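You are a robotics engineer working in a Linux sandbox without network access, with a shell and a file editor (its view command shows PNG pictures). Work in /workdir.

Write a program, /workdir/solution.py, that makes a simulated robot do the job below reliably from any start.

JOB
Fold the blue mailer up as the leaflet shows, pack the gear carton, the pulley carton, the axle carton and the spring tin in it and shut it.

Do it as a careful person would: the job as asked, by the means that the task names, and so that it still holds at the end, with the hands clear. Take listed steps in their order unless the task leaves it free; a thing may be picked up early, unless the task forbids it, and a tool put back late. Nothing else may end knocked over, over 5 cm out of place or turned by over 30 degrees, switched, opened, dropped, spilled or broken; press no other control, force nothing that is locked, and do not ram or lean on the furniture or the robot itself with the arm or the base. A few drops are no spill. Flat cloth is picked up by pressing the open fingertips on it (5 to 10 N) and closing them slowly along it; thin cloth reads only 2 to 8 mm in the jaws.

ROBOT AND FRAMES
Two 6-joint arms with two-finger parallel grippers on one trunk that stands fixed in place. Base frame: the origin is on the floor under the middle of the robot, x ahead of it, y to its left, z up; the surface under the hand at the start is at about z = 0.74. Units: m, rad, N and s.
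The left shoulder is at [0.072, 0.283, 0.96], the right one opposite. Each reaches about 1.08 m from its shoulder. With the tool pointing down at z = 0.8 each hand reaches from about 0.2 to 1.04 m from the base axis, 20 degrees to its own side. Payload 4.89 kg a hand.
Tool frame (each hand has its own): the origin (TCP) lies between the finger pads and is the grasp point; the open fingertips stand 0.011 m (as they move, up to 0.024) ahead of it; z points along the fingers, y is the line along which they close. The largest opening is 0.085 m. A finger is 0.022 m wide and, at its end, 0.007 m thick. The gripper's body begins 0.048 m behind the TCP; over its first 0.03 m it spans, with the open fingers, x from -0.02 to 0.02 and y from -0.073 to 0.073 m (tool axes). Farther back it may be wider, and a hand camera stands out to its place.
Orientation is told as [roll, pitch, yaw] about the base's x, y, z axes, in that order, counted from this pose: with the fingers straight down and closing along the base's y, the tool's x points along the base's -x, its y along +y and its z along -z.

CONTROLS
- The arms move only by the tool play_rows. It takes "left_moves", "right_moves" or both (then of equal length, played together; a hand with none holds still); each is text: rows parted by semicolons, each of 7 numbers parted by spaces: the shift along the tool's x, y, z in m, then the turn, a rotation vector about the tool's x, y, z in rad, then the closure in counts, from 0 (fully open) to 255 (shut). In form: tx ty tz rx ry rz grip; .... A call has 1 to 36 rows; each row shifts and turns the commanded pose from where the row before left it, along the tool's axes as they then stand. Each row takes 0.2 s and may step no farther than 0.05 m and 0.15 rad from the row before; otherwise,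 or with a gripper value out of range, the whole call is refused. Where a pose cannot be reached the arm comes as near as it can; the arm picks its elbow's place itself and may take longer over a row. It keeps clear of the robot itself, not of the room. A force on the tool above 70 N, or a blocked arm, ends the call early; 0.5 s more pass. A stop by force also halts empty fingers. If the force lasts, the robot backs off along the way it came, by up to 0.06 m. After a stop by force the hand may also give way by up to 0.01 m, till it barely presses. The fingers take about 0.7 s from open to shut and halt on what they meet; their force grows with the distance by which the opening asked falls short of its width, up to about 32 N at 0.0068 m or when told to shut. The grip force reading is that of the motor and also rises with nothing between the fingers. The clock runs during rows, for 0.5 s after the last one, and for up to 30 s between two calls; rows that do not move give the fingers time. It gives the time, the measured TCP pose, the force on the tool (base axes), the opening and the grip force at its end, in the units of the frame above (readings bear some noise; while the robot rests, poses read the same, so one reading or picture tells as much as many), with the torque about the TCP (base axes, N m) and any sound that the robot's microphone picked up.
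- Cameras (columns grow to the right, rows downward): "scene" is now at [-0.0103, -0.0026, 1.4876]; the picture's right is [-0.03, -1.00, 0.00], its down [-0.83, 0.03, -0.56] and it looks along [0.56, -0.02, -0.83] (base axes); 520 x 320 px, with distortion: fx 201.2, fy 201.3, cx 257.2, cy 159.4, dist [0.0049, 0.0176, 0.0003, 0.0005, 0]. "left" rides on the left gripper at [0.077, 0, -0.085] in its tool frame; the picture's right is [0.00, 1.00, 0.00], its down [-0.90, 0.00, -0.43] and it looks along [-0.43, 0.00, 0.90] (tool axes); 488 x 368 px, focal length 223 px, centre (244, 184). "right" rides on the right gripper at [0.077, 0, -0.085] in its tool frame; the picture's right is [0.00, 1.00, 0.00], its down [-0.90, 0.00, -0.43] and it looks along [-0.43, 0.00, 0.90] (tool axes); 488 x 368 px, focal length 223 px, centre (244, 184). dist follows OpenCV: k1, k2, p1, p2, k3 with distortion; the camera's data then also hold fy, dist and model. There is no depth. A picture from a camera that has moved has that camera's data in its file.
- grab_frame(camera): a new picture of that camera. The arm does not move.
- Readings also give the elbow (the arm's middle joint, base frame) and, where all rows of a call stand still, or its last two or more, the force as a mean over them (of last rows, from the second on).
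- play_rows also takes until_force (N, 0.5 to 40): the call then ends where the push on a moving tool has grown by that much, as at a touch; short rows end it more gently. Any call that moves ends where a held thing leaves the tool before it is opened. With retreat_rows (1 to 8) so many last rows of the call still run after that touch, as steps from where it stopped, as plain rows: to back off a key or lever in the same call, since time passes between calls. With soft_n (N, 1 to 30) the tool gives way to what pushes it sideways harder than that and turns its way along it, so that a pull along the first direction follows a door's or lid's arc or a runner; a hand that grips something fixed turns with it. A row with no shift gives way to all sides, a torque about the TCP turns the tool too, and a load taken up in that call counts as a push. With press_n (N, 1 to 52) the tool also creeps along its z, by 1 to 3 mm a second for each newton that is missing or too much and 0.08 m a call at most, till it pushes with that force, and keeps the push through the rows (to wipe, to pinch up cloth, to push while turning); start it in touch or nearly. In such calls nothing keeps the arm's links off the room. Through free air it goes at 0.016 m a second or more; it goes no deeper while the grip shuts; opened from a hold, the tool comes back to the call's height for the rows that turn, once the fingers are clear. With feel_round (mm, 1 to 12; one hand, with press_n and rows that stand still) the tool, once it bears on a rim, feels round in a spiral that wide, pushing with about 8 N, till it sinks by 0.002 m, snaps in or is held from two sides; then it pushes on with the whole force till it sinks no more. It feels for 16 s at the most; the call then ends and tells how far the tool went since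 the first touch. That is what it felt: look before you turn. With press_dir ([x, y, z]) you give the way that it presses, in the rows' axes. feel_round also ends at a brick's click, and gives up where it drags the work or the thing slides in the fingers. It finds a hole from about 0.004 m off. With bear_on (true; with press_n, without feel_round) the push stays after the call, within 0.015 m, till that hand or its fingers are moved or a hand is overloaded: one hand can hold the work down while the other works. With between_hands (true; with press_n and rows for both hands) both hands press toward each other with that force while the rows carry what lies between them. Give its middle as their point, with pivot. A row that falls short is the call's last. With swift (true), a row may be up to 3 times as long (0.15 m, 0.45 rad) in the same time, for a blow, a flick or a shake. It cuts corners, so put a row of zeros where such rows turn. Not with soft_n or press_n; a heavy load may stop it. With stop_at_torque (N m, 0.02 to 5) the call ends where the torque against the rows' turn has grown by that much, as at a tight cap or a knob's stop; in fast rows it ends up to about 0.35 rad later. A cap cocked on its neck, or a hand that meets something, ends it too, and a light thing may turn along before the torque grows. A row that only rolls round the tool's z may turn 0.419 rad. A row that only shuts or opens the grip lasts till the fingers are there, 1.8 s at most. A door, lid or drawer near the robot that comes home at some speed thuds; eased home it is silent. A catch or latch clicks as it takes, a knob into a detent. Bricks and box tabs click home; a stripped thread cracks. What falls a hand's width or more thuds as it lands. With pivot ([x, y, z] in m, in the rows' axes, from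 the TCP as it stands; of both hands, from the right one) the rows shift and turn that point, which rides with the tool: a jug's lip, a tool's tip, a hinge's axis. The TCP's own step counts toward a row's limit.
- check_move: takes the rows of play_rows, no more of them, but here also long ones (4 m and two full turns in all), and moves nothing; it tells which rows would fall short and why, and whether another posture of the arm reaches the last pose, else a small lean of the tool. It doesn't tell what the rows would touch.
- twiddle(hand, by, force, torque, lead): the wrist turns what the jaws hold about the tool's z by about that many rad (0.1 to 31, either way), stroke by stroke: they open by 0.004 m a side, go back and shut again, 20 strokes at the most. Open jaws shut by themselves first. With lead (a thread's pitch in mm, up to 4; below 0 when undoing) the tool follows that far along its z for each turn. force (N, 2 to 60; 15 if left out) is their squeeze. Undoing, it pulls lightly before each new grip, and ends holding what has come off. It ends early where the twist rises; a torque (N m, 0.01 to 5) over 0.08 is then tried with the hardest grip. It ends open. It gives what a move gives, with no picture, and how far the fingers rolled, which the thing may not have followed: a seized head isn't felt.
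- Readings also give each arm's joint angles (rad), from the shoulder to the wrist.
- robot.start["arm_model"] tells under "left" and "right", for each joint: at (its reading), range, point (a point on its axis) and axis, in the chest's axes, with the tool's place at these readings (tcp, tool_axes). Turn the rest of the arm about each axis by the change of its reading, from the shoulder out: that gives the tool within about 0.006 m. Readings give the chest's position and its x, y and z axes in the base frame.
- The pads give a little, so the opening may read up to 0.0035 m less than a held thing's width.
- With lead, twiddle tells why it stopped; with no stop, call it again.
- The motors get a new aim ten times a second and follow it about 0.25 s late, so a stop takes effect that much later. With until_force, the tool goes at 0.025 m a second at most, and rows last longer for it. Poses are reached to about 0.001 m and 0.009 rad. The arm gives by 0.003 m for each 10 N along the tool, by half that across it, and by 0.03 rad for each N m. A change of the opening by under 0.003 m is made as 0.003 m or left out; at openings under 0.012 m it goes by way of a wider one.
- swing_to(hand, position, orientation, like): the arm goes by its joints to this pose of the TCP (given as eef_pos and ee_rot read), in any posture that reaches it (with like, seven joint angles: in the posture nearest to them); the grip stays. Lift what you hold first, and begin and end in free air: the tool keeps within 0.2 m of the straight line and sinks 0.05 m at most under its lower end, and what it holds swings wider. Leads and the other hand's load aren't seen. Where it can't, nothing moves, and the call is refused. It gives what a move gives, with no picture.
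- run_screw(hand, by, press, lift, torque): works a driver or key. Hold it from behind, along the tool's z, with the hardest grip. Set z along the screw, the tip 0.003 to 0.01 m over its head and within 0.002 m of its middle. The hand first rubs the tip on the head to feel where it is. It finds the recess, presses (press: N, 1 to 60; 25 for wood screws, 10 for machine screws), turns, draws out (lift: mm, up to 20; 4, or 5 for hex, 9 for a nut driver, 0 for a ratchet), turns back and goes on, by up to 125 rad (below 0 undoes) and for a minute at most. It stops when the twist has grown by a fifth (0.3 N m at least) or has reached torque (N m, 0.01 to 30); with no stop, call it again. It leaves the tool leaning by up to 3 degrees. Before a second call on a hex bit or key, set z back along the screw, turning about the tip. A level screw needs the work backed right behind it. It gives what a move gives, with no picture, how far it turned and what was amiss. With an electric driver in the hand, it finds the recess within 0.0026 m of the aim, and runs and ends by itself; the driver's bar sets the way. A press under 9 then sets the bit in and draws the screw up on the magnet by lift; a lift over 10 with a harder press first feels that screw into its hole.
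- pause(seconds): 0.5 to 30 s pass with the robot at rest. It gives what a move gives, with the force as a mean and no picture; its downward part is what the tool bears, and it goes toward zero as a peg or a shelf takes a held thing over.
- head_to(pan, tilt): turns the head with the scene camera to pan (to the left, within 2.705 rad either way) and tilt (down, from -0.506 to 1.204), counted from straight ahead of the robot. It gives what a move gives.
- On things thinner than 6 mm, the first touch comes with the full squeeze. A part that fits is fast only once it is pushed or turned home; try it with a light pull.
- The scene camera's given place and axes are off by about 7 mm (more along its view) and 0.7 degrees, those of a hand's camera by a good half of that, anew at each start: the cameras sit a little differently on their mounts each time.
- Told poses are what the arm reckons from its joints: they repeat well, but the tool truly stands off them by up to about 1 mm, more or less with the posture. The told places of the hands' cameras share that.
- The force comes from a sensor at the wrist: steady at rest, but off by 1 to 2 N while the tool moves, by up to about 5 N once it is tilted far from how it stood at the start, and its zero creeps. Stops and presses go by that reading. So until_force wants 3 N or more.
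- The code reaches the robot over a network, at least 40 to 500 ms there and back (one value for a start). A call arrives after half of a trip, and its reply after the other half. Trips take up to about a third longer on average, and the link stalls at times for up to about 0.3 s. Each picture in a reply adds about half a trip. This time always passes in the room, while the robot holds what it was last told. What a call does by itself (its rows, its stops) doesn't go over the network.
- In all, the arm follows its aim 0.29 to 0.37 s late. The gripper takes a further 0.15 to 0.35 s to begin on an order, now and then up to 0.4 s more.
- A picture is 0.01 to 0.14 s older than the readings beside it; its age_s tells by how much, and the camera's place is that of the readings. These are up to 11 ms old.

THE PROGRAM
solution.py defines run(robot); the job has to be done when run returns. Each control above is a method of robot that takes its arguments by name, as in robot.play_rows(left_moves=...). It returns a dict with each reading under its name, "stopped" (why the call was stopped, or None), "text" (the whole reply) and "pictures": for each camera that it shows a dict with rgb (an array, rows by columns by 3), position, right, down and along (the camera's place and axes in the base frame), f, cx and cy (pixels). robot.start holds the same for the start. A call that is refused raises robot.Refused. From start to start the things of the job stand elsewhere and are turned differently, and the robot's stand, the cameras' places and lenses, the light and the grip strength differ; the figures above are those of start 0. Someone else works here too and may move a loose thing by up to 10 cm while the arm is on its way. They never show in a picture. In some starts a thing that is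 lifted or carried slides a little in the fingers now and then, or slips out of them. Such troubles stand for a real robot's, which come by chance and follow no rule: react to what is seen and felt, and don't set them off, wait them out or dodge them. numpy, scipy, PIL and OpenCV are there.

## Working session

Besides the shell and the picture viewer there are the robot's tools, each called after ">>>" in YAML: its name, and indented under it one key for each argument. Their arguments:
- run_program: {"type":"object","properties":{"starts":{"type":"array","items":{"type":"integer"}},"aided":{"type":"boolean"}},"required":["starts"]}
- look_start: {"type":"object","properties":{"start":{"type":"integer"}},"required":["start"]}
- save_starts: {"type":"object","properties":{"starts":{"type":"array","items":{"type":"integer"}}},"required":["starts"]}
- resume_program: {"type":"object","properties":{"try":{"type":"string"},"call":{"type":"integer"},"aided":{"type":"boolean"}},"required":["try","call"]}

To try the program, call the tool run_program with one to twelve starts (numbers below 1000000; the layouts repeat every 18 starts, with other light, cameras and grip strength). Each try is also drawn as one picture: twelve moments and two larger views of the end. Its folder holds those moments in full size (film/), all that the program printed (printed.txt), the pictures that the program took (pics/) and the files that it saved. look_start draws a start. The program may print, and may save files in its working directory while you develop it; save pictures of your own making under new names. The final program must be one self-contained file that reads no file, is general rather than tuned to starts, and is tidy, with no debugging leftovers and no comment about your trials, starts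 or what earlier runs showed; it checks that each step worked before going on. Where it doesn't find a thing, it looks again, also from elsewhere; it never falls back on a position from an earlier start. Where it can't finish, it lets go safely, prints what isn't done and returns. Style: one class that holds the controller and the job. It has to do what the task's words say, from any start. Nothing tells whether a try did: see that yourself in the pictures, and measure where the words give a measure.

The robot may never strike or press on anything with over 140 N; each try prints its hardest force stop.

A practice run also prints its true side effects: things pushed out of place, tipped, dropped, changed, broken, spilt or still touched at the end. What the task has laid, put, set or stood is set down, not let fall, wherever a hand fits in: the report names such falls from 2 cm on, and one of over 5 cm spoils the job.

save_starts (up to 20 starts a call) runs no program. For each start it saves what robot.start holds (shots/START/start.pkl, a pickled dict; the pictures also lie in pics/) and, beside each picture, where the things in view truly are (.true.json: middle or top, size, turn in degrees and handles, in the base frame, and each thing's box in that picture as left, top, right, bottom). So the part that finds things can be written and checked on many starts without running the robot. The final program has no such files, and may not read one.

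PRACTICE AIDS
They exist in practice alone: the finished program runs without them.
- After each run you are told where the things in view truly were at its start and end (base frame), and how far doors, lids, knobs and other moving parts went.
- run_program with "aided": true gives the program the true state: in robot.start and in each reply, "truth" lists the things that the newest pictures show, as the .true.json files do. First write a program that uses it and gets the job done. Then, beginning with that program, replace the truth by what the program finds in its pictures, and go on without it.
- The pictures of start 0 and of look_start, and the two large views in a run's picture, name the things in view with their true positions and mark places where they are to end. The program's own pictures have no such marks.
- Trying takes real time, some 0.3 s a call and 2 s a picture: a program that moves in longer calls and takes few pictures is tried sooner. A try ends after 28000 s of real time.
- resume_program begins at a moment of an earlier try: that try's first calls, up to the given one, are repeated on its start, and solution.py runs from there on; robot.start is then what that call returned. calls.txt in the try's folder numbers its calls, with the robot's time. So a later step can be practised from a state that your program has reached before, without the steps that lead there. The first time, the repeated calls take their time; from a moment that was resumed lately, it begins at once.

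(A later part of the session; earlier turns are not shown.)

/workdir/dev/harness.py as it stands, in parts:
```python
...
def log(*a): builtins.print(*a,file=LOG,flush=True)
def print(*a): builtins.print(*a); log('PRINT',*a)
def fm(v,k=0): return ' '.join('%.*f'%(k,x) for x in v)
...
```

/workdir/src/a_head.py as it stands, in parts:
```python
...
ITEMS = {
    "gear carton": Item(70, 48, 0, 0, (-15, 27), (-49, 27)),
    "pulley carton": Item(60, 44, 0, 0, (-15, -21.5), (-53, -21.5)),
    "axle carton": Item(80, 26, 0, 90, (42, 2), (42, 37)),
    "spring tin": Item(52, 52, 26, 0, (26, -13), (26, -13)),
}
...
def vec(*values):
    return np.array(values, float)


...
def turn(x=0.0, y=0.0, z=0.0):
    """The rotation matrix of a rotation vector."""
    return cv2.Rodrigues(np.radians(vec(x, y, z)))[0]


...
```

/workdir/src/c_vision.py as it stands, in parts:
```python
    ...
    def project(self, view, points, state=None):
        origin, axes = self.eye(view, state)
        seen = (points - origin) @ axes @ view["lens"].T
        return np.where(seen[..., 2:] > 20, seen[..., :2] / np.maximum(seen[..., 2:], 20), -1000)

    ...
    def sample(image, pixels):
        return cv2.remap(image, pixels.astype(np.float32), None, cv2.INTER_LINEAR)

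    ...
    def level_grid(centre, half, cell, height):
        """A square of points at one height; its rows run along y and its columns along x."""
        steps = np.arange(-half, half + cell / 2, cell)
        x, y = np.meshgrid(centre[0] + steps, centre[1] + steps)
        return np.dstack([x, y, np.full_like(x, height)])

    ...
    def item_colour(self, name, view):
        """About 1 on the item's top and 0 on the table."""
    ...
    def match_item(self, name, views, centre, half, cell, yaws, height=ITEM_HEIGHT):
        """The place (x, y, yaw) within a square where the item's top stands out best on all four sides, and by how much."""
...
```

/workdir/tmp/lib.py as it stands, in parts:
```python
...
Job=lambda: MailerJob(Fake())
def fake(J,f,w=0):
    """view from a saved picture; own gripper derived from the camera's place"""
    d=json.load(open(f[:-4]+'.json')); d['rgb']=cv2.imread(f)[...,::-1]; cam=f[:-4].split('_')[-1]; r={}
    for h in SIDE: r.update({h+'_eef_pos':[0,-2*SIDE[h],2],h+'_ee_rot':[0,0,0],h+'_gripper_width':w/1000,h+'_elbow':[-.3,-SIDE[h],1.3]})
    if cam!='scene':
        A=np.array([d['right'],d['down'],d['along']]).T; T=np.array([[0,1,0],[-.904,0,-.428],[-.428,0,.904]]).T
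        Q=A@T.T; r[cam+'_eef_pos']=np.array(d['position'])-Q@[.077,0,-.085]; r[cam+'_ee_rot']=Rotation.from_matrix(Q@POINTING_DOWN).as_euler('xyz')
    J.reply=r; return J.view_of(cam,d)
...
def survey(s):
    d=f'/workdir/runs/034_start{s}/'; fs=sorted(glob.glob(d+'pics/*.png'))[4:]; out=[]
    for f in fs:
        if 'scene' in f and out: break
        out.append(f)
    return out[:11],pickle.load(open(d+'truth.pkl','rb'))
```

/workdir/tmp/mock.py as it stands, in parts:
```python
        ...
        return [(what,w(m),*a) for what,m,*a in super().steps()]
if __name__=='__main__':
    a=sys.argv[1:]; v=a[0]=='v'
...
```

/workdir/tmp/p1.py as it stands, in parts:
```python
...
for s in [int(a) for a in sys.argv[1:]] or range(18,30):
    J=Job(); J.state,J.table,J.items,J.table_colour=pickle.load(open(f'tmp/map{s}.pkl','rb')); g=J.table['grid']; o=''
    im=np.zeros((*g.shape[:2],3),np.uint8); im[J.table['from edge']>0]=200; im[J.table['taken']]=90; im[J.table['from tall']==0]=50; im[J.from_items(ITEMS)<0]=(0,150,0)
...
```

>>> run_program:
  starts: [28,20,19,18]
  aided: true

```text
start 28: the program ran to its end; ended at 1334 s after 575 calls; force stops 0; side effects: none; picture: runs/036_start28/film.png
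truly, at the start (base frame, m): blue mailer middle [0.585, -0.127, 0.741], turned -53.0 degrees; gear carton middle [0.314, -0.01, 0.749], turned 73.0 degrees; blue mailer inside top [0.589, -0.124, 0.743], turned -53.0 degrees; pulley carton middle [0.357, 0.105, 0.749], turned -82.0 degrees; axle carton middle [0.559, 0.129, 0.748], turned -146.0 degrees; spring tin middle [0.44, 0.225, 0.749], turned -146.0 degrees; blue mailer right front ear middle [0.593, -0.288, 0.741], turned to -0.0 degrees (shut 90.0, open 0.0); blue mailer front wall middle [0.512, -0.183, 0.741], turned to 0.0 degrees (shut 90.0, open 0.0); blue mailer right outer wall middle [0.671, -0.238, 0.741], turned to 0.0 degrees (shut 90.0, open 0.0); blue mailer right wall top middle [0.692, -0.266, 0.741], turned to 0.0 degrees (shut 90.0, open 0.0); blue mailer right inner wall middle [0.713, -0.293, 0.741], turned to 0.0 degrees (shut 90.0, open 0.0); blue mailer right back ear middle [0.739, -0.176, 0.741], turned to 0.0 degrees (shut 90.0, open 0.0); blue mailer left front ear middle [0.432, -0.077, 0.741], turned to -0.0 degrees (shut 90.0, open 0.0); blue mailer back wall middle [0.659, -0.07, 0.741], turned to -0.0 degrees (shut 90.0, open 0.0); blue mailer left outer wall middle [0.5, -0.016, 0.741], turned to 0.0 degrees (shut 90.0, open 0.0); leaflet middle [0.887, 0.172, 0.873], turned -45.0 degrees
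truly, at the end (base frame, m): blue mailer middle [0.614, -0.134, 0.741], turned -49.0 degrees; gear carton middle [0.314, -0.01, 0.749], turned 73.0 degrees; blue mailer inside top [0.617, -0.131, 0.743], turned -49.0 degrees; pulley carton middle [0.357, 0.105, 0.749], turned -82.0 degrees; axle carton middle [0.559, 0.129, 0.748], turned -146.0 degrees; spring tin middle [0.44, 0.225, 0.749], turned -146.0 degrees; door lever middle [0.573, 0.66, 1.021], turned to -0.0 degrees (shut 0.0, open 40.0); blue mailer left lid wing middle [0.606, -0.013, 0.869], turned to 91.9 degrees (shut 90.0, open 0.0)
truly, parts that move: blue mailer right front ear turns from 90 (shut) to 0 (open) degrees: -0 at the start, -53.5 to 150.5 on the way, 89.5 at the end; blue mailer front wall turns from 90 (shut) to 0 (open) degrees: 0 at the start, 0 to 155.1 on the way, 89.8 at the end; blue mailer right outer wall turns from 90 (shut) to 0 (open) degrees: 0 at the start, 0 to 90.4 on the way, 89.6 at the end; blue mailer right wall top turns from 90 (shut) to 0 (open) degrees: 0 at the start, 0 to 99.6 on the way, 93.2 at the end; blue mailer right inner wall turns from 90 (shut) to 0 (open) degrees: 0 at the start, 0 to 109.1 on the way, 86.1 at the end; blue mailer right back ear turns from 90 (shut) to 0 (open) degrees: 0 at the start, -18.3 to 150.8 on the way, 89.5 at the end; blue mailer left front ear turns from 90 (shut) to 0 (open) degrees: -0 at the start, -53.5 to 149.5 on the way, 89.5 at the end; blue mailer back wall turns from 90 (shut) to 0 (open) degrees: -0 at the start, -1.7 to 151.6 on the way, 89.2 at the end
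packing the gear carton: the gear carton was not where it had been
packing the gear carton: the gear carton was not where it had been
packing the gear carton: the gear carton was not where it had been
packing the gear carton: the gear carton was not where it had been
packing the gear carton: the gear carton was not where it had been
packing the gear carton: the gear carton was not where it had been
Giving up: packing the gear carton did not work
Not done: packing the gear carton, packing the pulley carton, packing the axle carton, packing the spring tin, holding for shutting, shutting the lid

start 20: the program ran to its end; ended at 1140 s after 587 calls; force stops 0; side effects: none; picture: runs/036_start20/film.png
truly, at the start (base frame, m): blue mailer middle [0.393, -0.17, 0.741], turned -87.0 degrees; gear carton middle [0.542, 0.069, 0.749], turned 152.0 degrees; blue mailer inside top [0.397, -0.17, 0.743], turned -87.0 degrees; pulley carton middle [0.713, 0.126, 0.749], turned -66.0 degrees; axle carton middle [0.697, 0.02, 0.748], turned 145.0 degrees; spring tin middle [0.618, 0.179, 0.749], turned -125.0 degrees; blue mailer right lid wing middle [0.584, -0.281, 0.741], turned to 0.0 degrees (shut 90.0, open 0.0); blue mailer tuck flap middle [0.665, -0.156, 0.741], turned to -0.0 degrees (shut 90.0, open 0.0); blue mailer lid middle [0.577, -0.16, 0.741], turned to -0.0 degrees (shut 90.0, open 0.0); blue mailer right back ear middle [0.491, -0.298, 0.741], turned to 0.0 degrees (shut 90.0, open 0.0); leaflet middle [0.899, -0.155, 0.873], turned -90.0 degrees; blue mailer back wall middle [0.486, -0.165, 0.741], turned to -0.0 degrees (shut 90.0, open 0.0); blue mailer left lid wing middle [0.571, -0.04, 0.741], turned to 0.0 degrees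 (shut 90.0, open 0.0); blue mailer left inner wall middle [0.381, 0.038, 0.741], turned to 0.0 degrees (shut 90.0, open 0.0); blue mailer right outer wall middle [0.4, -0.31, 0.741], turned to 0.0 degrees (shut 90.0, open 0.0); blue mailer right wall top middle [0.402, -0.345, 0.741], turned to 0.0 degrees (shut 90.0, open 0.0)
truly, at the end (base frame, m): blue mailer middle [0.443, -0.08, 0.741], turned -108.0 degrees; gear carton middle [0.574, 0.069, 0.749], turned 152.0 degrees; blue mailer inside top [0.447, -0.081, 0.743], turned -108.0 degrees; pulley carton middle [0.713, 0.126, 0.749], turned -66.0 degrees; axle carton middle [0.697, 0.02, 0.748], turned 145.0 degrees; spring tin middle [0.618, 0.179, 0.749], turned -125.0 degrees; red magnet middle [0.395, -0.514, 0.759], turned -90.0 degrees; blue magnet middle [0.395, -0.589, 0.759], turned -90.0 degrees; steel yoke ring middle [0.5, -0.525, 0.756], turned 90.0 degrees; motor foot middle [0.5, -0.69, 0.786], turned -90.0 degrees; brown bearing bridge middle [0.62, -0.565, 0.744], turned -90.0 degrees; blue mailer right lid wing middle [0.479, -0.194, 0.869], turned to 90.6 degrees (shut 90.0, open 0.0); copper armature middle [0.635, -0.756, 0.798], turned 90.0 degrees; blue mailer right wall top middle [0.41, -0.18, 0.804], turned to 93.4 degrees (shut 90.0, open 0.0)
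truly, parts that move: blue mailer right lid wing turns from 90 (shut) to 0 (open) degrees: 0 at the start, -0.7 to 154 on the way, 90.6 at the end; blue mailer tuck flap turns from 90 (shut) to 0 (open) degrees: -0 at the start, -0 to 87.1 on the way, 49.5 at the end; blue mailer lid turns from 90 (shut) to 0 (open) degrees: -0 at the start, -54.5 to 33.2 on the way, -27.5 at the end; blue mailer right back ear turns from 90 (shut) to 0 (open) degrees: 0 at the start, -16.1 to 152.9 on the way, 89.5 at the end; blue mailer back wall turns from 90 (shut) to 0 (open) degrees: -0 at the start, -0 to 150.6 on the way, 89.5 at the end; blue mailer left lid wing turns from 90 (shut) to 0 (open) degrees: 0 at the start, -0.8 to 154.9 on the way, 86.8 at the end; blue mailer left inner wall turns from 90 (shut) to 0 (open) degrees: 0 at the start, 0 to 110.1 on the way, 86.9 at the end; blue mailer right outer wall turns from 90 (shut) to 0 (open) degrees: 0 at the start, 0 to 90.4 on the way, 89.6 at the end
packing the gear carton: the gear carton was not where it had been
packing the gear carton: the gear carton was not where it had been
packing the gear carton: the gear carton was not where it had been
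packing the gear carton: the gear carton was not where it had been
packing the gear carton: the gear carton was not where it had been
packing the gear carton: the gear carton was not where it had been
Giving up: packing the gear carton did not work
Not done: packing the gear carton, packing the pulley carton, packing the axle carton, packing the spring tin, holding for shutting, shutting the lid

start 19: the program ran to its end; ended at 16 s after 33 calls; force stops 0; side effects: none; picture: runs/036_start19/film.png
truly, at the start (base frame, m): blue mailer middle [0.38, -0.501, 0.741], turned -98.0 degrees; gear carton middle [0.277, -0.084, 0.749], turned 109.0 degrees; blue mailer inside top [0.384, -0.502, 0.743], turned -98.0 degrees; pulley carton middle [0.277, -0.207, 0.749], turned 121.0 degrees; axle carton middle [0.541, -0.156, 0.748], turned -71.0 degrees; spring tin middle [0.377, -0.227, 0.749], turned -103.0 degrees; blue mailer back wall middle [0.472, -0.514, 0.741], turned to -0.0 degrees (shut 90.0, open 0.0); blue mailer lid middle [0.563, -0.526, 0.741], turned to -0.0 degrees (shut 90.0, open 0.0); blue mailer right back ear middle [0.453, -0.645, 0.741], turned to 0.0 degrees (shut 90.0, open 0.0); blue mailer right lid wing middle [0.548, -0.645, 0.741], turned to 0.0 degrees (shut 90.0, open 0.0); blue mailer tuck flap middle [0.65, -0.537, 0.741], turned to -0.0 degrees (shut 90.0, open 0.0); blue mailer right outer wall middle [0.361, -0.64, 0.741], turned to 0.0 degrees (shut 90.0, open 0.0); blue mailer left lid wing middle [0.579, -0.406, 0.741], turned to 0.0 degrees (shut 90.0, open 0.0); blue mailer left back ear middle [0.488, -0.382, 0.741], turned to 0.0 degrees (shut 90.0, open 0.0); blue mailer right wall top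 middle [0.357, -0.675, 0.741], turned to 0.0 degrees (shut 90.0, open 0.0); blue mailer right inner wall middle [0.352, -0.709, 0.741], turned to 0.0 degrees (shut 90.0, open 0.0)
truly, at the end (base frame, m): blue mailer middle [0.38, -0.501, 0.741], turned -98.0 degrees; gear carton middle [0.277, -0.084, 0.749], turned 109.0 degrees; pulley carton middle [0.277, -0.207, 0.749], turned 121.0 degrees; axle carton middle [0.541, -0.156, 0.748], turned -71.0 degrees; spring tin middle [0.377, -0.227, 0.749], turned -103.0 degrees; blue mailer right lid wing middle [0.548, -0.645, 0.741], turned to 0.0 degrees (shut 90.0, open 0.0); blue mailer tuck flap middle [0.65, -0.537, 0.741], turned to -0.0 degrees (shut 90.0, open 0.0); blue mailer lid middle [0.563, -0.526, 0.741], turned to -0.0 degrees (shut 90.0, open 0.0); blue mailer right back ear middle [0.453, -0.645, 0.741], turned to 0.0 degrees (shut 90.0, open 0.0); blue mailer back wall middle [0.472, -0.514, 0.741], turned to -0.0 degrees (shut 90.0, open 0.0); leaflet middle [0.793, -0.401, 0.873], turned -88.0 degrees; blue mailer left lid wing middle [0.579, -0.406, 0.741], turned to 0.0 degrees (shut 90.0, open 0.0); leaflet middle [0.719, -0.94, 0.873], turned -90.0 degrees; steel yoke ring middle [0.4, -0.775, 0.756], turned 90.0 degrees; blue mailer right outer wall middle [0.361, -0.64, 0.741], turned to 0.0 degrees (shut 90.0, open 0.0); blue mailer right inner wall middle [0.352, -0.709, 0.741], turned to 0.0 degrees (shut 90.0, open 0.0)
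truly, parts that move: blue mailer back wall turns from 90 (shut) to 0 (open) degrees: -0 at the start, -0 to -0 on the way, -0 at the end; blue mailer lid turns from 90 (shut) to 0 (open) degrees: -0 at the start, -0 to -0 on the way, -0 at the end; blue mailer right back ear turns from 90 (shut) to 0 (open) degrees: 0 at the start, 0 to 0 on the way, 0 at the end; blue mailer right lid wing turns from 90 (shut) to 0 (open) degrees: 0 at the start, 0 to 0 on the way, 0 at the end; blue mailer tuck flap turns from 90 (shut) to 0 (open) degrees: -0 at the start, -0 to -0 on the way, -0 at the end; blue mailer right outer wall turns from 90 (shut) to 0 (open) degrees: 0 at the start, 0 to 0 on the way, 0 at the end; blue mailer left lid wing turns from 90 (shut) to 0 (open) degrees: 0 at the start, 0 to 0 on the way, 0 at the end; blue mailer left back ear turns from 90 (shut) to 0 (open) degrees: 0 at the start, 0 to 0 on the way, 0 at the end

start 18: the program ran to its end; ended at 422 s after 212 calls; force stops 0; side effects: none; picture: runs/036_start18/film.png
truly, at the start (base frame, m): blue mailer middle [0.59, -0.084, 0.741], turned -81.0 degrees; gear carton middle [0.363, 0.074, 0.749], turned 155.0 degrees; blue mailer inside top [0.594, -0.083, 0.743], turned -81.0 degrees; pulley carton middle [0.485, 0.201, 0.749], turned -52.0 degrees; axle carton middle [0.432, 0.139, 0.748], turned -80.0 degrees; spring tin middle [0.498, 0.297, 0.749], turned -98.0 degrees; blue mailer right back ear middle [0.702, -0.199, 0.741], turned to 0.0 degrees (shut 90.0, open 0.0); blue mailer right wall top middle [0.619, -0.256, 0.741], turned to 0.0 degrees (shut 90.0, open 0.0); blue mailer right inner wall middle [0.625, -0.29, 0.741], turned to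 0.0 degrees (shut 90.0, open 0.0); blue mailer right outer wall middle [0.613, -0.222, 0.741], turned to 0.0 degrees (shut 90.0, open 0.0); red magnet middle [0.784, -0.367, 0.759], turned -45.0 degrees; blue mailer right lid wing middle [0.793, -0.172, 0.741], turned to 0.0 degrees (shut 90.0, open 0.0); steel yoke ring middle [0.866, -0.301, 0.756], turned 135.0 degrees; leaflet middle [0.847, 0.252, 0.873], turned -39.0 degrees; blue mailer right front ear middle [0.521, -0.229, 0.741], turned to -0.0 degrees (shut 90.0, open 0.0); blue mailer back wall middle [0.682, -0.068, 0.741], turned to -0.0 degrees (shut 90.0, open 0.0)
truly, at the end (base frame, m): blue mailer middle [0.59, -0.084, 0.741], turned -81.0 degrees; gear carton middle [0.363, 0.074, 0.749], turned 155.0 degrees; blue mailer inside top [0.594, -0.083, 0.743], turned -81.0 degrees; pulley carton middle [0.485, 0.201, 0.749], turned -52.0 degrees; axle carton middle [0.432, 0.139, 0.748], turned -80.0 degrees; spring tin middle [0.498, 0.297, 0.749], turned -98.0 degrees; door lever middle [0.573, 0.731, 1.021], turned to -0.0 degrees (shut 0.0, open 40.0); blue mailer left inner wall middle [0.556, 0.123, 0.742], turned to -0.0 degrees (shut 90.0, open 0.0)
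truly, parts that move: blue mailer right back ear turns from 90 (shut) to 0 (open) degrees: 0 at the start, 0 to 0 on the way, 0 at the end; blue mailer right wall top turns from 90 (shut) to 0 (open) degrees: 0 at the start, 0 to 0 on the way, -0 at the end; blue mailer right inner wall turns from 90 (shut) to 0 (open) degrees: 0 at the start, 0 to 0 on the way, 0 at the end; blue mailer right outer wall turns from 90 (shut) to 0 (open) degrees: 0 at the start, 0 to 0 on the way, 0 at the end; blue mailer right lid wing turns from 90 (shut) to 0 (open) degrees: 0 at the start, 0 to 0 on the way, 0 at the end; blue mailer right front ear turns from 90 (shut) to 0 (open) degrees: -0 at the start, -0 to -0 on the way, 0 at the end; blue mailer back wall turns from 90 (shut) to 0 (open) degrees: -0 at the start, -0 to -0 on the way, 0 at the end; door lever turns from 0 (shut) to 40 (open) degrees: -0 at the start, -0 to -0 on the way, -0 at the end
setting the gear carton aside: the gear carton was not where it had been
setting the gear carton aside: the gear carton was not where it had been
setting the gear carton aside: the gear carton was not where it had been
setting the gear carton aside: the gear carton was not where it had been
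holding the blank: setting the gear carton aside did not work
setting the gear carton aside: the gear carton was not where it had been
setting the gear carton aside: the gear carton was not where it had been
setting the gear carton aside: the gear carton was not where it had been
setting the gear carton aside: the gear carton was not where it had been
holding the blank: setting the gear carton aside did not work
setting the gear carton aside: the gear carton was not where it had been
setting the gear carton aside: the gear carton was not where it had been
setting the gear carton aside: the gear carton was not where it had been
setting the gear carton aside: the gear carton was not where it had been
holding the blank: setting the gear carton aside did not work
setting the gear carton aside: the gear carton was not where it had been
setting the gear carton aside: the gear carton was not where it had been
setting the gear carton aside: the gear carton was not where it had been
setting the gear carton aside: the gear carton was not where it had been
holding the blank: setting the gear carton aside did not work
Giving up: holding the blank did not work
Not done: holding the blank, lifting the back wall, raising the front wall, squaring the back wall, straightening the lid, holding for the right ears, folding the right back ear, folding the right front ear, holding for the left side, folding the left back ear, folding the left front ear, rolling the left wall, holding for the right side, rolling the right wall, folding the right wing, holding for the lid's flaps, folding the left wing, creasing the tuck flap, making room for packing, packing the gear carton, packing the pulley carton, packing the axle carton, packing the spring tin, holding for shutting, shutting the lid
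```

```bash
cd /workdir; sed -i 's/^def print(\*a): builtins.print(\*a); log/def print(*a): log/' dev/harness.py; cat runs/036_start19/log.txt | grep -v '^#'; grep -E "^(===|TRK|CAL|PLAN|PRINT|   !)" runs/036_start28/log.txt | head -62 | cut -c1-210; grep ITEM runs/036_start28/log.txt | head -9
```

```text
(420, -500, 1060) 820 x280:-400 uld meet the other arm x360:-440 uld meet the other arm x440:-440 (1 is at the shoulder) x520:-400 (1 is at the shoulder) x600:-340 (1 is at the shoulder)
(420, -500, 1060) 1060 x280:-380 uld meet the other arm x360:-380 uld meet the other arm x440:-360 (1 is at the shoulder) x520:-320 (1 is at the shoulder) x600:-260 (1 is at the shoulder)
(300, -800, 1060) 820 x280:-300 uld meet the other arm x360:-460 (1 is at the shoulder) x440:-440 (1 is at the shoulder) x520:-400 (1 is at the shoulder) x600:-340 (1 is at the shoulder)
(300, -800, 1060) 1060 x280:-240 uld meet the other arm x360:-380 uld meet the other arm x440:-360 (1 is at the shoulder) x520:-320 (1 is at the shoulder) x600:-260 (1 is at the shoulder)
(650, -650, 900) 820 x280:-340 uld meet the other arm x360:-460 (1 is at the shoulder) x440:-440 (1 is at the shoulder) x520:-400 (1 is at the shoulder) x600:-340 (1 is at the shoulder)
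(650, -650, 900) 1060 x280:-260 uld meet the other arm x360:-280 uld meet the other arm x440:-360 (1 is at the shoulder) x520:-320 (1 is at the shoulder) x600:-260 (1 is at the shoulder)
=== 0 finding the blank  call 0 sim 0 real 0 cpu 0 mem 86
CAL 586.2 -127.4 -52.4 740.7 true 585 -127 -53 [0.74, 0.743]
CAL 586.2 -127.4 -52.4 739.8 true 585 -127 -53 [0.74, 0.743]
=== 1 holding the blank  call 27 sim 63 real 99 cpu 6 mem 174
TRK #30 0.1s sh0.75 @ 586 -127 -52 err 1.0 -0.1 0.6  
PLAN walls 4 586 -127 -52 -> 556 -167 -67 4.0s
TRK #38 0.2s sh0.73 @ 569 -149 -54 err 1.2 -0.6 -0.2  
PLAN walls 2 569 -149 -54 -> 559 -169 -64 4.0s
TRK #49 0.2s sh0.74 @ 565 -157 -55 err 0.7 -0.2 0.6  
PLAN walls 2 565 -157 -55 -> 555 -167 -65 3.9s
TRK #58 0.2s sh0.74 @ 561 -160 -56 err 0.7 -0.5 -0.2  
PLAN walls 2 561 -160 -56 -> 561 -170 -66 3.7s
TRK #68 0.2s sh0.73 @ 561 -163 -57 err 1.0 -0.6 0.5  
PLAN walls 2 561 -163 -57 -> 561 -173 -67 4.0s
TRK #78 0.2s sh0.74 @ 562 -165 -57 err 0.6 -0.5 0.3  
PLAN walls 2 562 -165 -57 -> 562 -175 -67 3.8s
TRK #89 0.2s sh0.74 @ 562 -166 -57 err 0.7 -0.4 0.1  
PLAN walls 2 562 -166 -57 -> 562 -176 -67 4.2s
TRK #98 0.2s sh0.75 @ 562 -169 -57 err 1.3 0.2 -0.2  
PLAN walls 2 562 -169 -57 -> 562 -179 -67 4.1s
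TRK #108 0.2s sh0.73 @ 563 -172 -57 err 0.8 -0.6 0.6  
PLAN walls 2 563 -172 -57 -> 563 -172 -67 3.7s
TRK #117 0.2s sh0.72 @ 563 -172 -57 err 0.8 -0.7 0.5  
PLAN walls 2 563 -172 -57 -> 563 -172 -67 4.2s
TRK #126 0.2s sh0.73 @ 563 -172 -57 err 0.6 -0.7 0.5  
PLAN walls 2 563 -172 -57 -> 563 -172 -67 3.8s
TRK #135 0.2s sh0.74 @ 563 -172 -58 err 0.5 -0.7 0.5  
PLAN walls 2 563 -172 -58 -> 563 -172 -68 4.0s
TRK #144 0.2s sh0.74 @ 562 -172 -58 err 0.5 -0.7 0.4  
PLAN walls 2 562 -172 -58 -> 562 -172 -68 4.2s
TRK #153 0.2s sh0.72 @ 563 -172 -58 err 0.6 -0.6 0.4  
PLAN walls 2 563 -172 -58 -> 563 -172 -68 3.9s
TRK #162 0.2s sh0.74 @ 563 -172 -58 err 0.7 -0.6 0.4  
TRK #167 0.1s sh0.70 @ 562 -171 -58 err 0.3 -0.2 0.1  
TRK #173 0.1s sh0.68 @ 563 -173 -58 err 0.9 -1.5 0.3  
=== 2 lifting the back wall  call 173 sim 402 real 651 cpu 67 mem 197
TRK #194 0.1s sh0.70 @ 562 -173 -58 err 1.1 -1.1 0.0 back=69 lid=15? 
=== 3 raising the front wall  call 194 sim 452 real 745 cpu 67 mem 197
TRK #213 0.1s sh0.58 @ 566 -170 -57 err 1.4 -1.0 0.1 front=91 back=69 lid=15? lfe=-25 rfe=-25 
=== 4 squaring the back wall  call 213 sim 498 real 828 cpu 67 mem 197
TRK #221 0.1s sh0.55 @ 566 -170 -57 err 1.9 -0.0 -0.1 front=89 back=92 lid=12? lfe=-25 lbe=-18 rfe=-25 rbe=-18? 
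=== 5 straightening the lid  call 221 sim 526 real 894 cpu 67 mem 197
TRK #231 0.1s sh0.58 @ 564 -171 -58 err 1.1 -0.2 0.3 front=89 back=87 lfe=-25 lbe=-18 rfe=-25 rbe=-18? 
=== 6 holding for the right ears  call 231 sim 549 real 940 cpu 68 mem 197
TRK #237 0.1s sh0.61 @ 564 -170 -58 err 0.7 0.5 0.2 front=88? back=87? lfe=-25 lbe=-19? rfe=-25 rbe=-18? 
PLAN right ears 0 564 -170 -58 -> 564 -170 -58 0.0s
TRK #242 0.1s sh0.61 @ 564 -170 -58 err 0.6 0.6 0.2 front=88? back=87? lfe=-25 lbe=-19? rfe=-25 rbe=-18? 
TRK #248 0.1s sh0.62 @ 565 -170 -57 err 1.2 -0.2 0.6 front=90 back=86 lfe=-25 lbe=-18 rfe=-24? rbe=-18? 
=== 7 folding the right back ear  call 248 sim 570 real 972 cpu 68 mem 197
TRK #257 0.1s sh0.59 @ 565 -170 -57 err 1.3 -0.5 0.6 front=90 back=84(+2) lfe=-25 lbe=-18 rfe=-24? rbe=90? 
=== 8 folding the right front ear  call 257 sim 596 real 1052 cpu 68 mem 197
TRK #265 0.1s sh0.61 @ 565 -171 -57 err 1.1 -0.6 0.6 front=90 back=84 lfe=-25 lbe=-18 rfe=89 rbe=90? 
=== 9 holding for the left side  call 265 sim 618 real 1114 cpu 69 mem 197
TRK #271 0.1s sh0.59 @ 565 -169 -58 err 0.9 0.6 0.4 front=89? back=85? lfe=-25 lbe=-19? rfe=89 rbe=89 
PLAN left side 0 565 -169 -58 -> 565 -169 -58 0.0s
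TRK #276 0.1s sh0.59 @ 565 -169 -58 err 0.9 0.5 0.3 front=89? back=85? lfe=-25 lbe=-19? rfe=89 rbe=89 
TRK #282 0.1s sh0.51 @ 566 -169 -58 err 0.4 0.2 0.3 front=90(-3) back=83 lfe=-25 lbe=-19? rfe=89 rbe=89 
=== 10 folding the left back ear  call 282 sim 640 real 1150 cpu 69 mem 197
TRK #291 0.1s sh0.54 @ 567 -169 -58 err 1.0 -0.1 0.3 front=90(-3) back=85 lfe=-25 lbe=90? rfe=89 rbe=89 
=== 11 folding the left front ear  call 291 sim 664 real 1216 cpu 70 mem 197
TRK #299 0.1s sh0.57 @ 567 -169 -58 err 0.3 0.7 0.4 front=90(-3) back=84 lfe=88 lbe=90? rfe=88 rbe=89 
=== 12 rolling the left wall  call 299 sim 686 real 1284 cpu 70 mem 197
ITEM #27 gear carton -257 -144 124 err 1.2 -1.4 -1.0 tilt0 z749
ITEM #27 pulley carton -323 -41 150 err 0.2 -1.4 0.0 tilt0 z749
ITEM #27 axle carton -217 134 86 err 1.2 -2.4 0.0 tilt0 z748
ITEM #27 spring tin -366 98 42 err 0.2 -2.4 0.0 tilt0 z749
ITEM #488 gear carton NONE  tilt0 z749
ITEM #493 gear carton NONE  tilt0 z749
ITEM #497 gear carton -292 -144 121 err 0.2 0.6 -1.0 tilt0 z749
ITEM #503 gear carton NONE  tilt0 z749
ITEM #507 gear carton NONE  tilt0 z749
```

```bash
cd /workdir; grep -A9 -m2 "^PLAN walls" runs/036_start28/log.txt | cut -c1-150; grep -E "^(===|TRK|CAL|PLAN|PRINT|   !)" runs/036_start28/log.txt | sed -n 63,88p | cut -c1-210 | sed -E 's/ (lfe|rfe|lbe|rbe)=(8[89]|90)\??//g'; ls runs/036_start28/pics | tail -50 | head -12
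```

```text
PLAN walls 4 586 -127 -52 -> 556 -167 -67 4.0s
#31 slide R 1.4 -2.3 26.5 e 1.3 -2.2 -3.6 F 0 0 0 w70 o 0 0 0 
#32 touch_down R 1.6 -1.5 3.2 e 1.5 -1.4 5.1 F 0 -0 1 w70 o -0 0 0 
#33 slide R 1.3 -1.7 2.9 e 1.3 -1.6 3.1 F -0 -0 7 w71 o 0 -0 0 
#34 slide R 13.9 -49.2 2.9 e 0.5 -1.0 3.1 F 0 4 7 w71 o 0 -0 0 
#35 rise R 1.4 -0.1 216.9 e 0.5 0.8 -2.9 F 0 0 -0 w70 o 0 1 -0 
TRK #38 0.2s sh0.73 @ 569 -149 -54 err 1.2 -0.6 -0.2  
PLAN walls 2 569 -149 -54 -> 559 -169 -64 4.0s
#39 park L -461.5 158.0 300.2 e 0.5 -0.5 0.2 F -0 -0 -0 w0 o 0 -0 -0 
#40 park R 217.6 -359.0 299.9 e 0.2 -0.1 -0.1 F -0 0 -0 w0 o -0 0 0 
#41 slide R -0.5 0.5 30.4 e -0.4 0.5 0.3 F -0 -1 1 w70 o -0 0 -0 
#42 touch_down R -0.4 0.4 3.0 e -0.4 0.5 4.9 F 0 0 1 w70 o -0 0 -0 
#43 slide R -0.2 0.3 2.8 e -0.2 0.4 3.0 F 0 -2 9 w71 o -0 0 -0 
#44 slide R 10.0 -18.3 2.9 e -0.3 1.6 3.1 F -2 3 6 w71 o -0 0 -0 
#45 rise R -0.2 -0.7 72.0 e 0.4 -2.2 -147.0 F 0 0 0 w68 o -0 0 0 stopped in row 3 (right hand): the held thing left the tool; the commanded pose is no
#46 rise R -1.2 0.6 220.1 e -0.6 -0.8 0.3 F -0 -0 -0 w71 o -0 -0 0 
TRK #49 0.2s sh0.74 @ 565 -157 -55 err 0.7 -0.2 0.6  
   ! heard: click, click
TRK #335 0.1s sh0.39 @ 568 -169 -58 err 1.2 0.3 0.1 front=90(-3) back=88(-3) low=91? lr=93 liw=86 
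=== 13 holding for the right side  call 335 sim 778 real 1514 cpu 70 mem 197
TRK #341 0.1s sh0.48 @ 569 -169 -58 err 1.9 -0.5 0.2 front=89? back=85? low=90 lr=93 liw=86 
PLAN right side 0 569 -169 -58 -> 569 -169 -58 0.0s
TRK #346 0.1s sh0.47 @ 568 -169 -58 err 1.5 -0.2 0.3 front=89? back=86? low=90 lr=93 liw=86 
TRK #352 0.1s sh0.48 @ 568 -169 -58 err 0.7 -0.4 0.2 front=90 back=88(-2) low=90 lr=93 liw=86 
=== 14 rolling the right wall  call 352 sim 799 real 1549 cpu 71 mem 197
   ! heard: click, click
TRK #388 0.1s sh0.47 @ 570 -170 -58 err 0.6 -0.3 0.3 front=90 back=89(-3) low=90 lr=93 liw=87 row=88? rr=92? riw=86 
=== 15 folding the right wing  call 388 sim 894 real 1788 cpu 71 mem 197
TRK #404 0.1s sh0.39 @ 568 -168 -57 err 0.8 -0.6 0.4 front=90 back=91(-4) lid=3(-5) low=90 lr=92 liw=87 row=88? rr=92? riw=86 rw=41(+51) BAD lid,rw
TRK #420 0.1s sh0.50 @ 569 -168 -57 err 0.8 -0.2 -0.2 front=90 back=89(-2) lid=-1(+4) low=90 lr=92 liw=87 row=88? rr=92? riw=86 rw=93 
=== 16 holding for the lid's flaps  call 420 sim 1000 real 2005 cpu 72 mem 197
TRK #426 0.1s sh0.46 @ 570 -168 -57 err 0.9 0.3 0.5 front=89? back=88? lid=-1(+4) low=90 lr=92 liw=87 row=90(-2) rr=93(-2) riw=86 rw=93 
PLAN lid flaps 0 570 -168 -57 -> 570 -168 -57 0.0s
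TRK #431 0.1s sh0.47 @ 570 -168 -57 err 1.1 0.1 0.5 front=89? back=88? lid=-1(+4) low=90 lr=92 liw=87 row=90(-2) rr=93(-2) riw=86 rw=93 
TRK #437 0.1s sh0.36 @ 570 -167 -57 err 1.1 1.1 -0.1 front=90 back=89(-2) lid=-1(+4) low=90 lr=92 liw=87 row=90(-2) rr=93(-2) riw=86 rw=93 
=== 17 folding the left wing  call 437 sim 1021 real 2042 cpu 73 mem 197
TRK #453 0.1s sh0.39 @ 572 -168 -57 err 0.8 0.4 -0.3 front=90 back=90 lid=-1(+4) low=91? lr=92 liw=87 lw=92? row=90(-2) rr=93(-2) riw=86 rw=93 
=== 18 creasing the tuck flap  call 453 sim 1068 real 2141 cpu 73 mem 197
TRK #464 0.1s sh0.31 @ 572 -167 -57 err 0.1 0.5 -0.3 front=90 back=89 lid=-28? tuck=51? low=90 lr=92 liw=87 lw=92? row=90(-2) rr=93(-2) riw=86 rw=93 
=== 19 making room for packing  call 464 sim 1096 real 2240 cpu 73 mem 197
TRK #470 0.1s sh0.39 @ 573 -168 -57 err 1.6 0.6 0.5 front=90 back=88? lid=-29? tuck=51 low=90 lr=92 liw=87 lw=92 row=90(-2) rr=93(-2) riw=86 rw=93 
PLAN shutting 5 573 -168 -57 -> 623 -118 -37 1.7s
TRK #480 0.2s sh0.44 @ 615 -134 -49 err 1.0 0.1 0.5 front=90 back=89 lid=-30(+2) tuck=50 low=90 lr=92 liw=87 lw=92 row=88? rr=93(-2) riw=87? rw=92 
558_left.json
558_left.png
559_scene.json
559_scene.png
562_left.json
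562_left.png
563_scene.json
563_scene.png
568_left.json
568_left.png
569_scene.json
569_scene.png
```

```bash
cd /workdir; cat >> tmp/lib.py <<'E'
def unslim(v):
    v=dict(v); rgb=cv2.imdecode(v.pop('png'),1).astype(np.float32); v.update(rgb=rgb,warmth=rgb[...,0]-0.75*rgb[...,2],clear=cv2.imdecode(v['clear'],0).astype(np.float32)/255); return v
def load(f):
    r=pickle.load(open(f,'rb')); r['views']=[unslim(v) for v in r['views']]; return r
def ck(d,i=None):
    J=Job(); c=pickle.load(open(sorted(glob.glob(d+'/ck*.pkl'))[-1] if i is None else d+'/ck%02d.pkl'%i,'rb'))
    for k in('state','table','items','table_colour'): setattr(J,k,c[k])
    return J
def shade(v): return np.uint8(v['rgb'][...,::-1]*(0.7+0.3*v['clear'][...,None])+(1-v['clear'][...,None])*[0,30,0])
def sheet(ims,nc=4,f='/workdir/tmp/a.png',size=(488,368)):
    ims=[cv2.resize(i,size,interpolation=cv2.INTER_AREA) for i in ims]
    while len(ims)%nc: ims.append(ims[0]*0)
    cv2.imwrite(f,np.vstack([np.hstack(ims[i:i+nc]) for i in range(0,len(ims),nc)]))
E
cat > tmp/i3.py <<'E'
exec(open('/workdir/tmp/lib.py').read())
ims=[]
for d in ('runs/036_start28','runs/036_start20','runs/036_start18'):
    J=ck(d); fs=sorted(glob.glob(d+'/itm*'))
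    for f in fs[:2] if '20' not in d else fs[-3:-1]:
        r=load(f); J.state=r['state']; name,c,half,h=r['args']; print(f,J.match_item(name,r['views'],c,half,3,range(0,180,10),h),r['true']['centre'])
        v=r['views'][0]; ims+=[shade(v),cv2.cvtColor(np.uint8(np.clip(J.item_colour(name,v)*150+40,0,255)),cv2.COLOR_GRAY2BGR)]
sheet(ims,4,size=(366,276))
E
python3 tmp/i3.py
```

```text
runs/036_start28/itm0488_g.pkl (array([314.2,  -9.4,  70. ]), np.float32(0.3172377)) [0.314, -0.01, 0.749]
runs/036_start28/itm0493_g.pkl (array([315.2, -11.4,  70. ]), np.float32(0.17569064)) [0.314, -0.01, 0.749]
runs/036_start20/itm0569_g.pkl (array([574.46,  69.78, 150.  ]), np.float32(0.8510956)) [0.574, 0.069, 0.749]
runs/036_start20/itm0575_g.pkl (array([561.46,  38.78,  70.  ]), np.float32(0.11980669)) [0.574, 0.069, 0.749]
runs/036_start18/itm0033_g.pkl (array([362.23,  75.6 , 150.  ]), np.float32(0.1552425)) [0.363, 0.074, 0.749]
runs/036_start18/itm0037_g.pkl (array([363.23,  73.6 , 150.  ]), np.float32(0.5489354)) [0.363, 0.074, 0.749]
```

View /workdir/tmp/a.png

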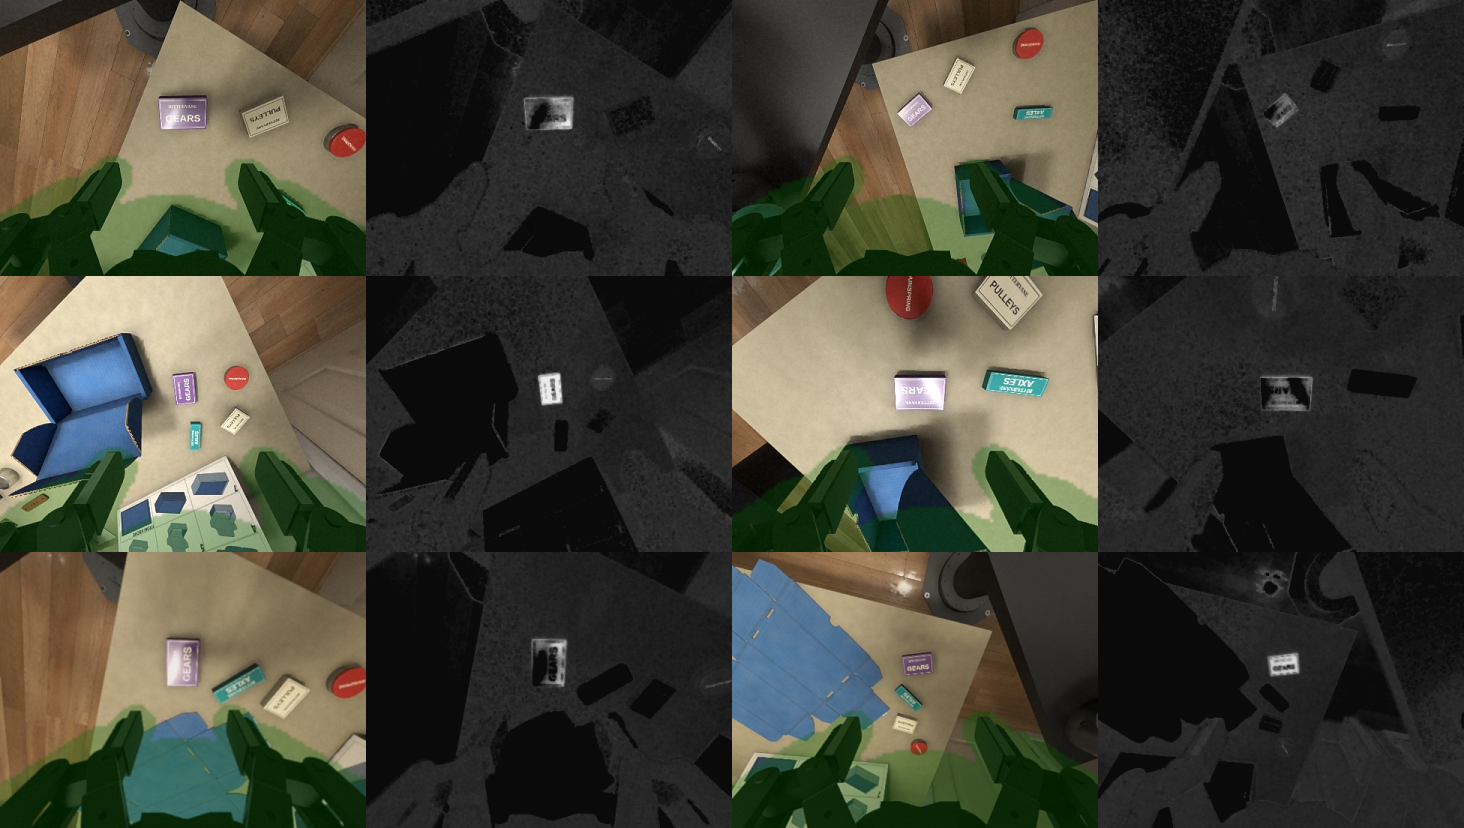

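```bash
cd /workdir; cat > tmp/iset.py <<'E'
exec(open('/workdir/tmp/lib.py').read())
def cases():
    """(J, view, name, true place) for hand views that see an item"""
    for d in ('runs/036_start28','runs/036_start20','runs/036_start18'):
        J=ck(d); T=pickle.load(open(d.replace('036','034')+'/truth.pkl','rb')); seen=[]
        for f in sorted(glob.glob(d+'/itm*')):
            r=load(f); v=r['views'][0]; J.state=r['state']
            if any(np.linalg.norm(v['position']-p)<15 for p in seen): continue
            seen.append(v['position'])
            for n in ITEMS:
                t=r['true'] if n==r['args'][0] else T[n]; c=1000*vec(*t['centre'])
                if J.sample(v['clear'],J.project(v,J.level_grid(c,45,45,758))).min()>.99: yield J,v,n,vec(*c[:2],t['yaw']),d[-2:]
    for s in range(18,30):
        J=Job(); J.state,J.table,J.items,J.table_colour=pickle.load(open(f'tmp/map{s}.pkl','rb')); fs,T=survey(s)
        for f in fs:
            if 'scene' in f: continue
            v=fake(J,f)
            for n in ITEMS:
                t=T[n]; c=1000*vec(*t['centre'])
                if np.linalg.norm(v['position']-c)<430 and J.sample(v['clear'],J.project(v,J.level_grid(c,45,45,758))).min()>.99: yield J,v,n,vec(*c[:2],t['yaw']),str(s)
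def patch(J,v,p,im=None):
    g=J.level_grid((0,0),55,1,0)@turn(z=p[2]).T+(*p[:2],758); return J.sample(v['rgb'] if im is None else im,J.project(v,g))[::-1]
if __name__=='__main__':
    P={n:[] for n in ITEMS}
    for J,v,n,p,s in cases(): P[n].append(np.uint8(patch(J,v,p))[...,::-1])
    print({n:len(x) for n,x in P.items()})
    pick=lambda L,k:[L[i] for i in np.linspace(0,len(L)-1,k).astype(int)]
    sheet(pick(P['pulley carton'],39)+pick(P['gear carton'],13)+pick(P['axle carton'],13)+pick(P['spring tin'],13),13,size=(111,111))
E
python3 tmp/iset.py
```

```text
{'gear carton': 10, 'pulley carton': 5, 'axle carton': 14, 'spring tin': 12}
```

```bash
cd /workdir; sed -i 's/<430 and/<560 and/' tmp/iset.py; python3 tmp/iset.py; ls runs/036_start28/itm* | wc -l
```

```text
{'gear carton': 26, 'pulley carton': 30, 'axle carton': 41, 'spring tin': 33}
18
```

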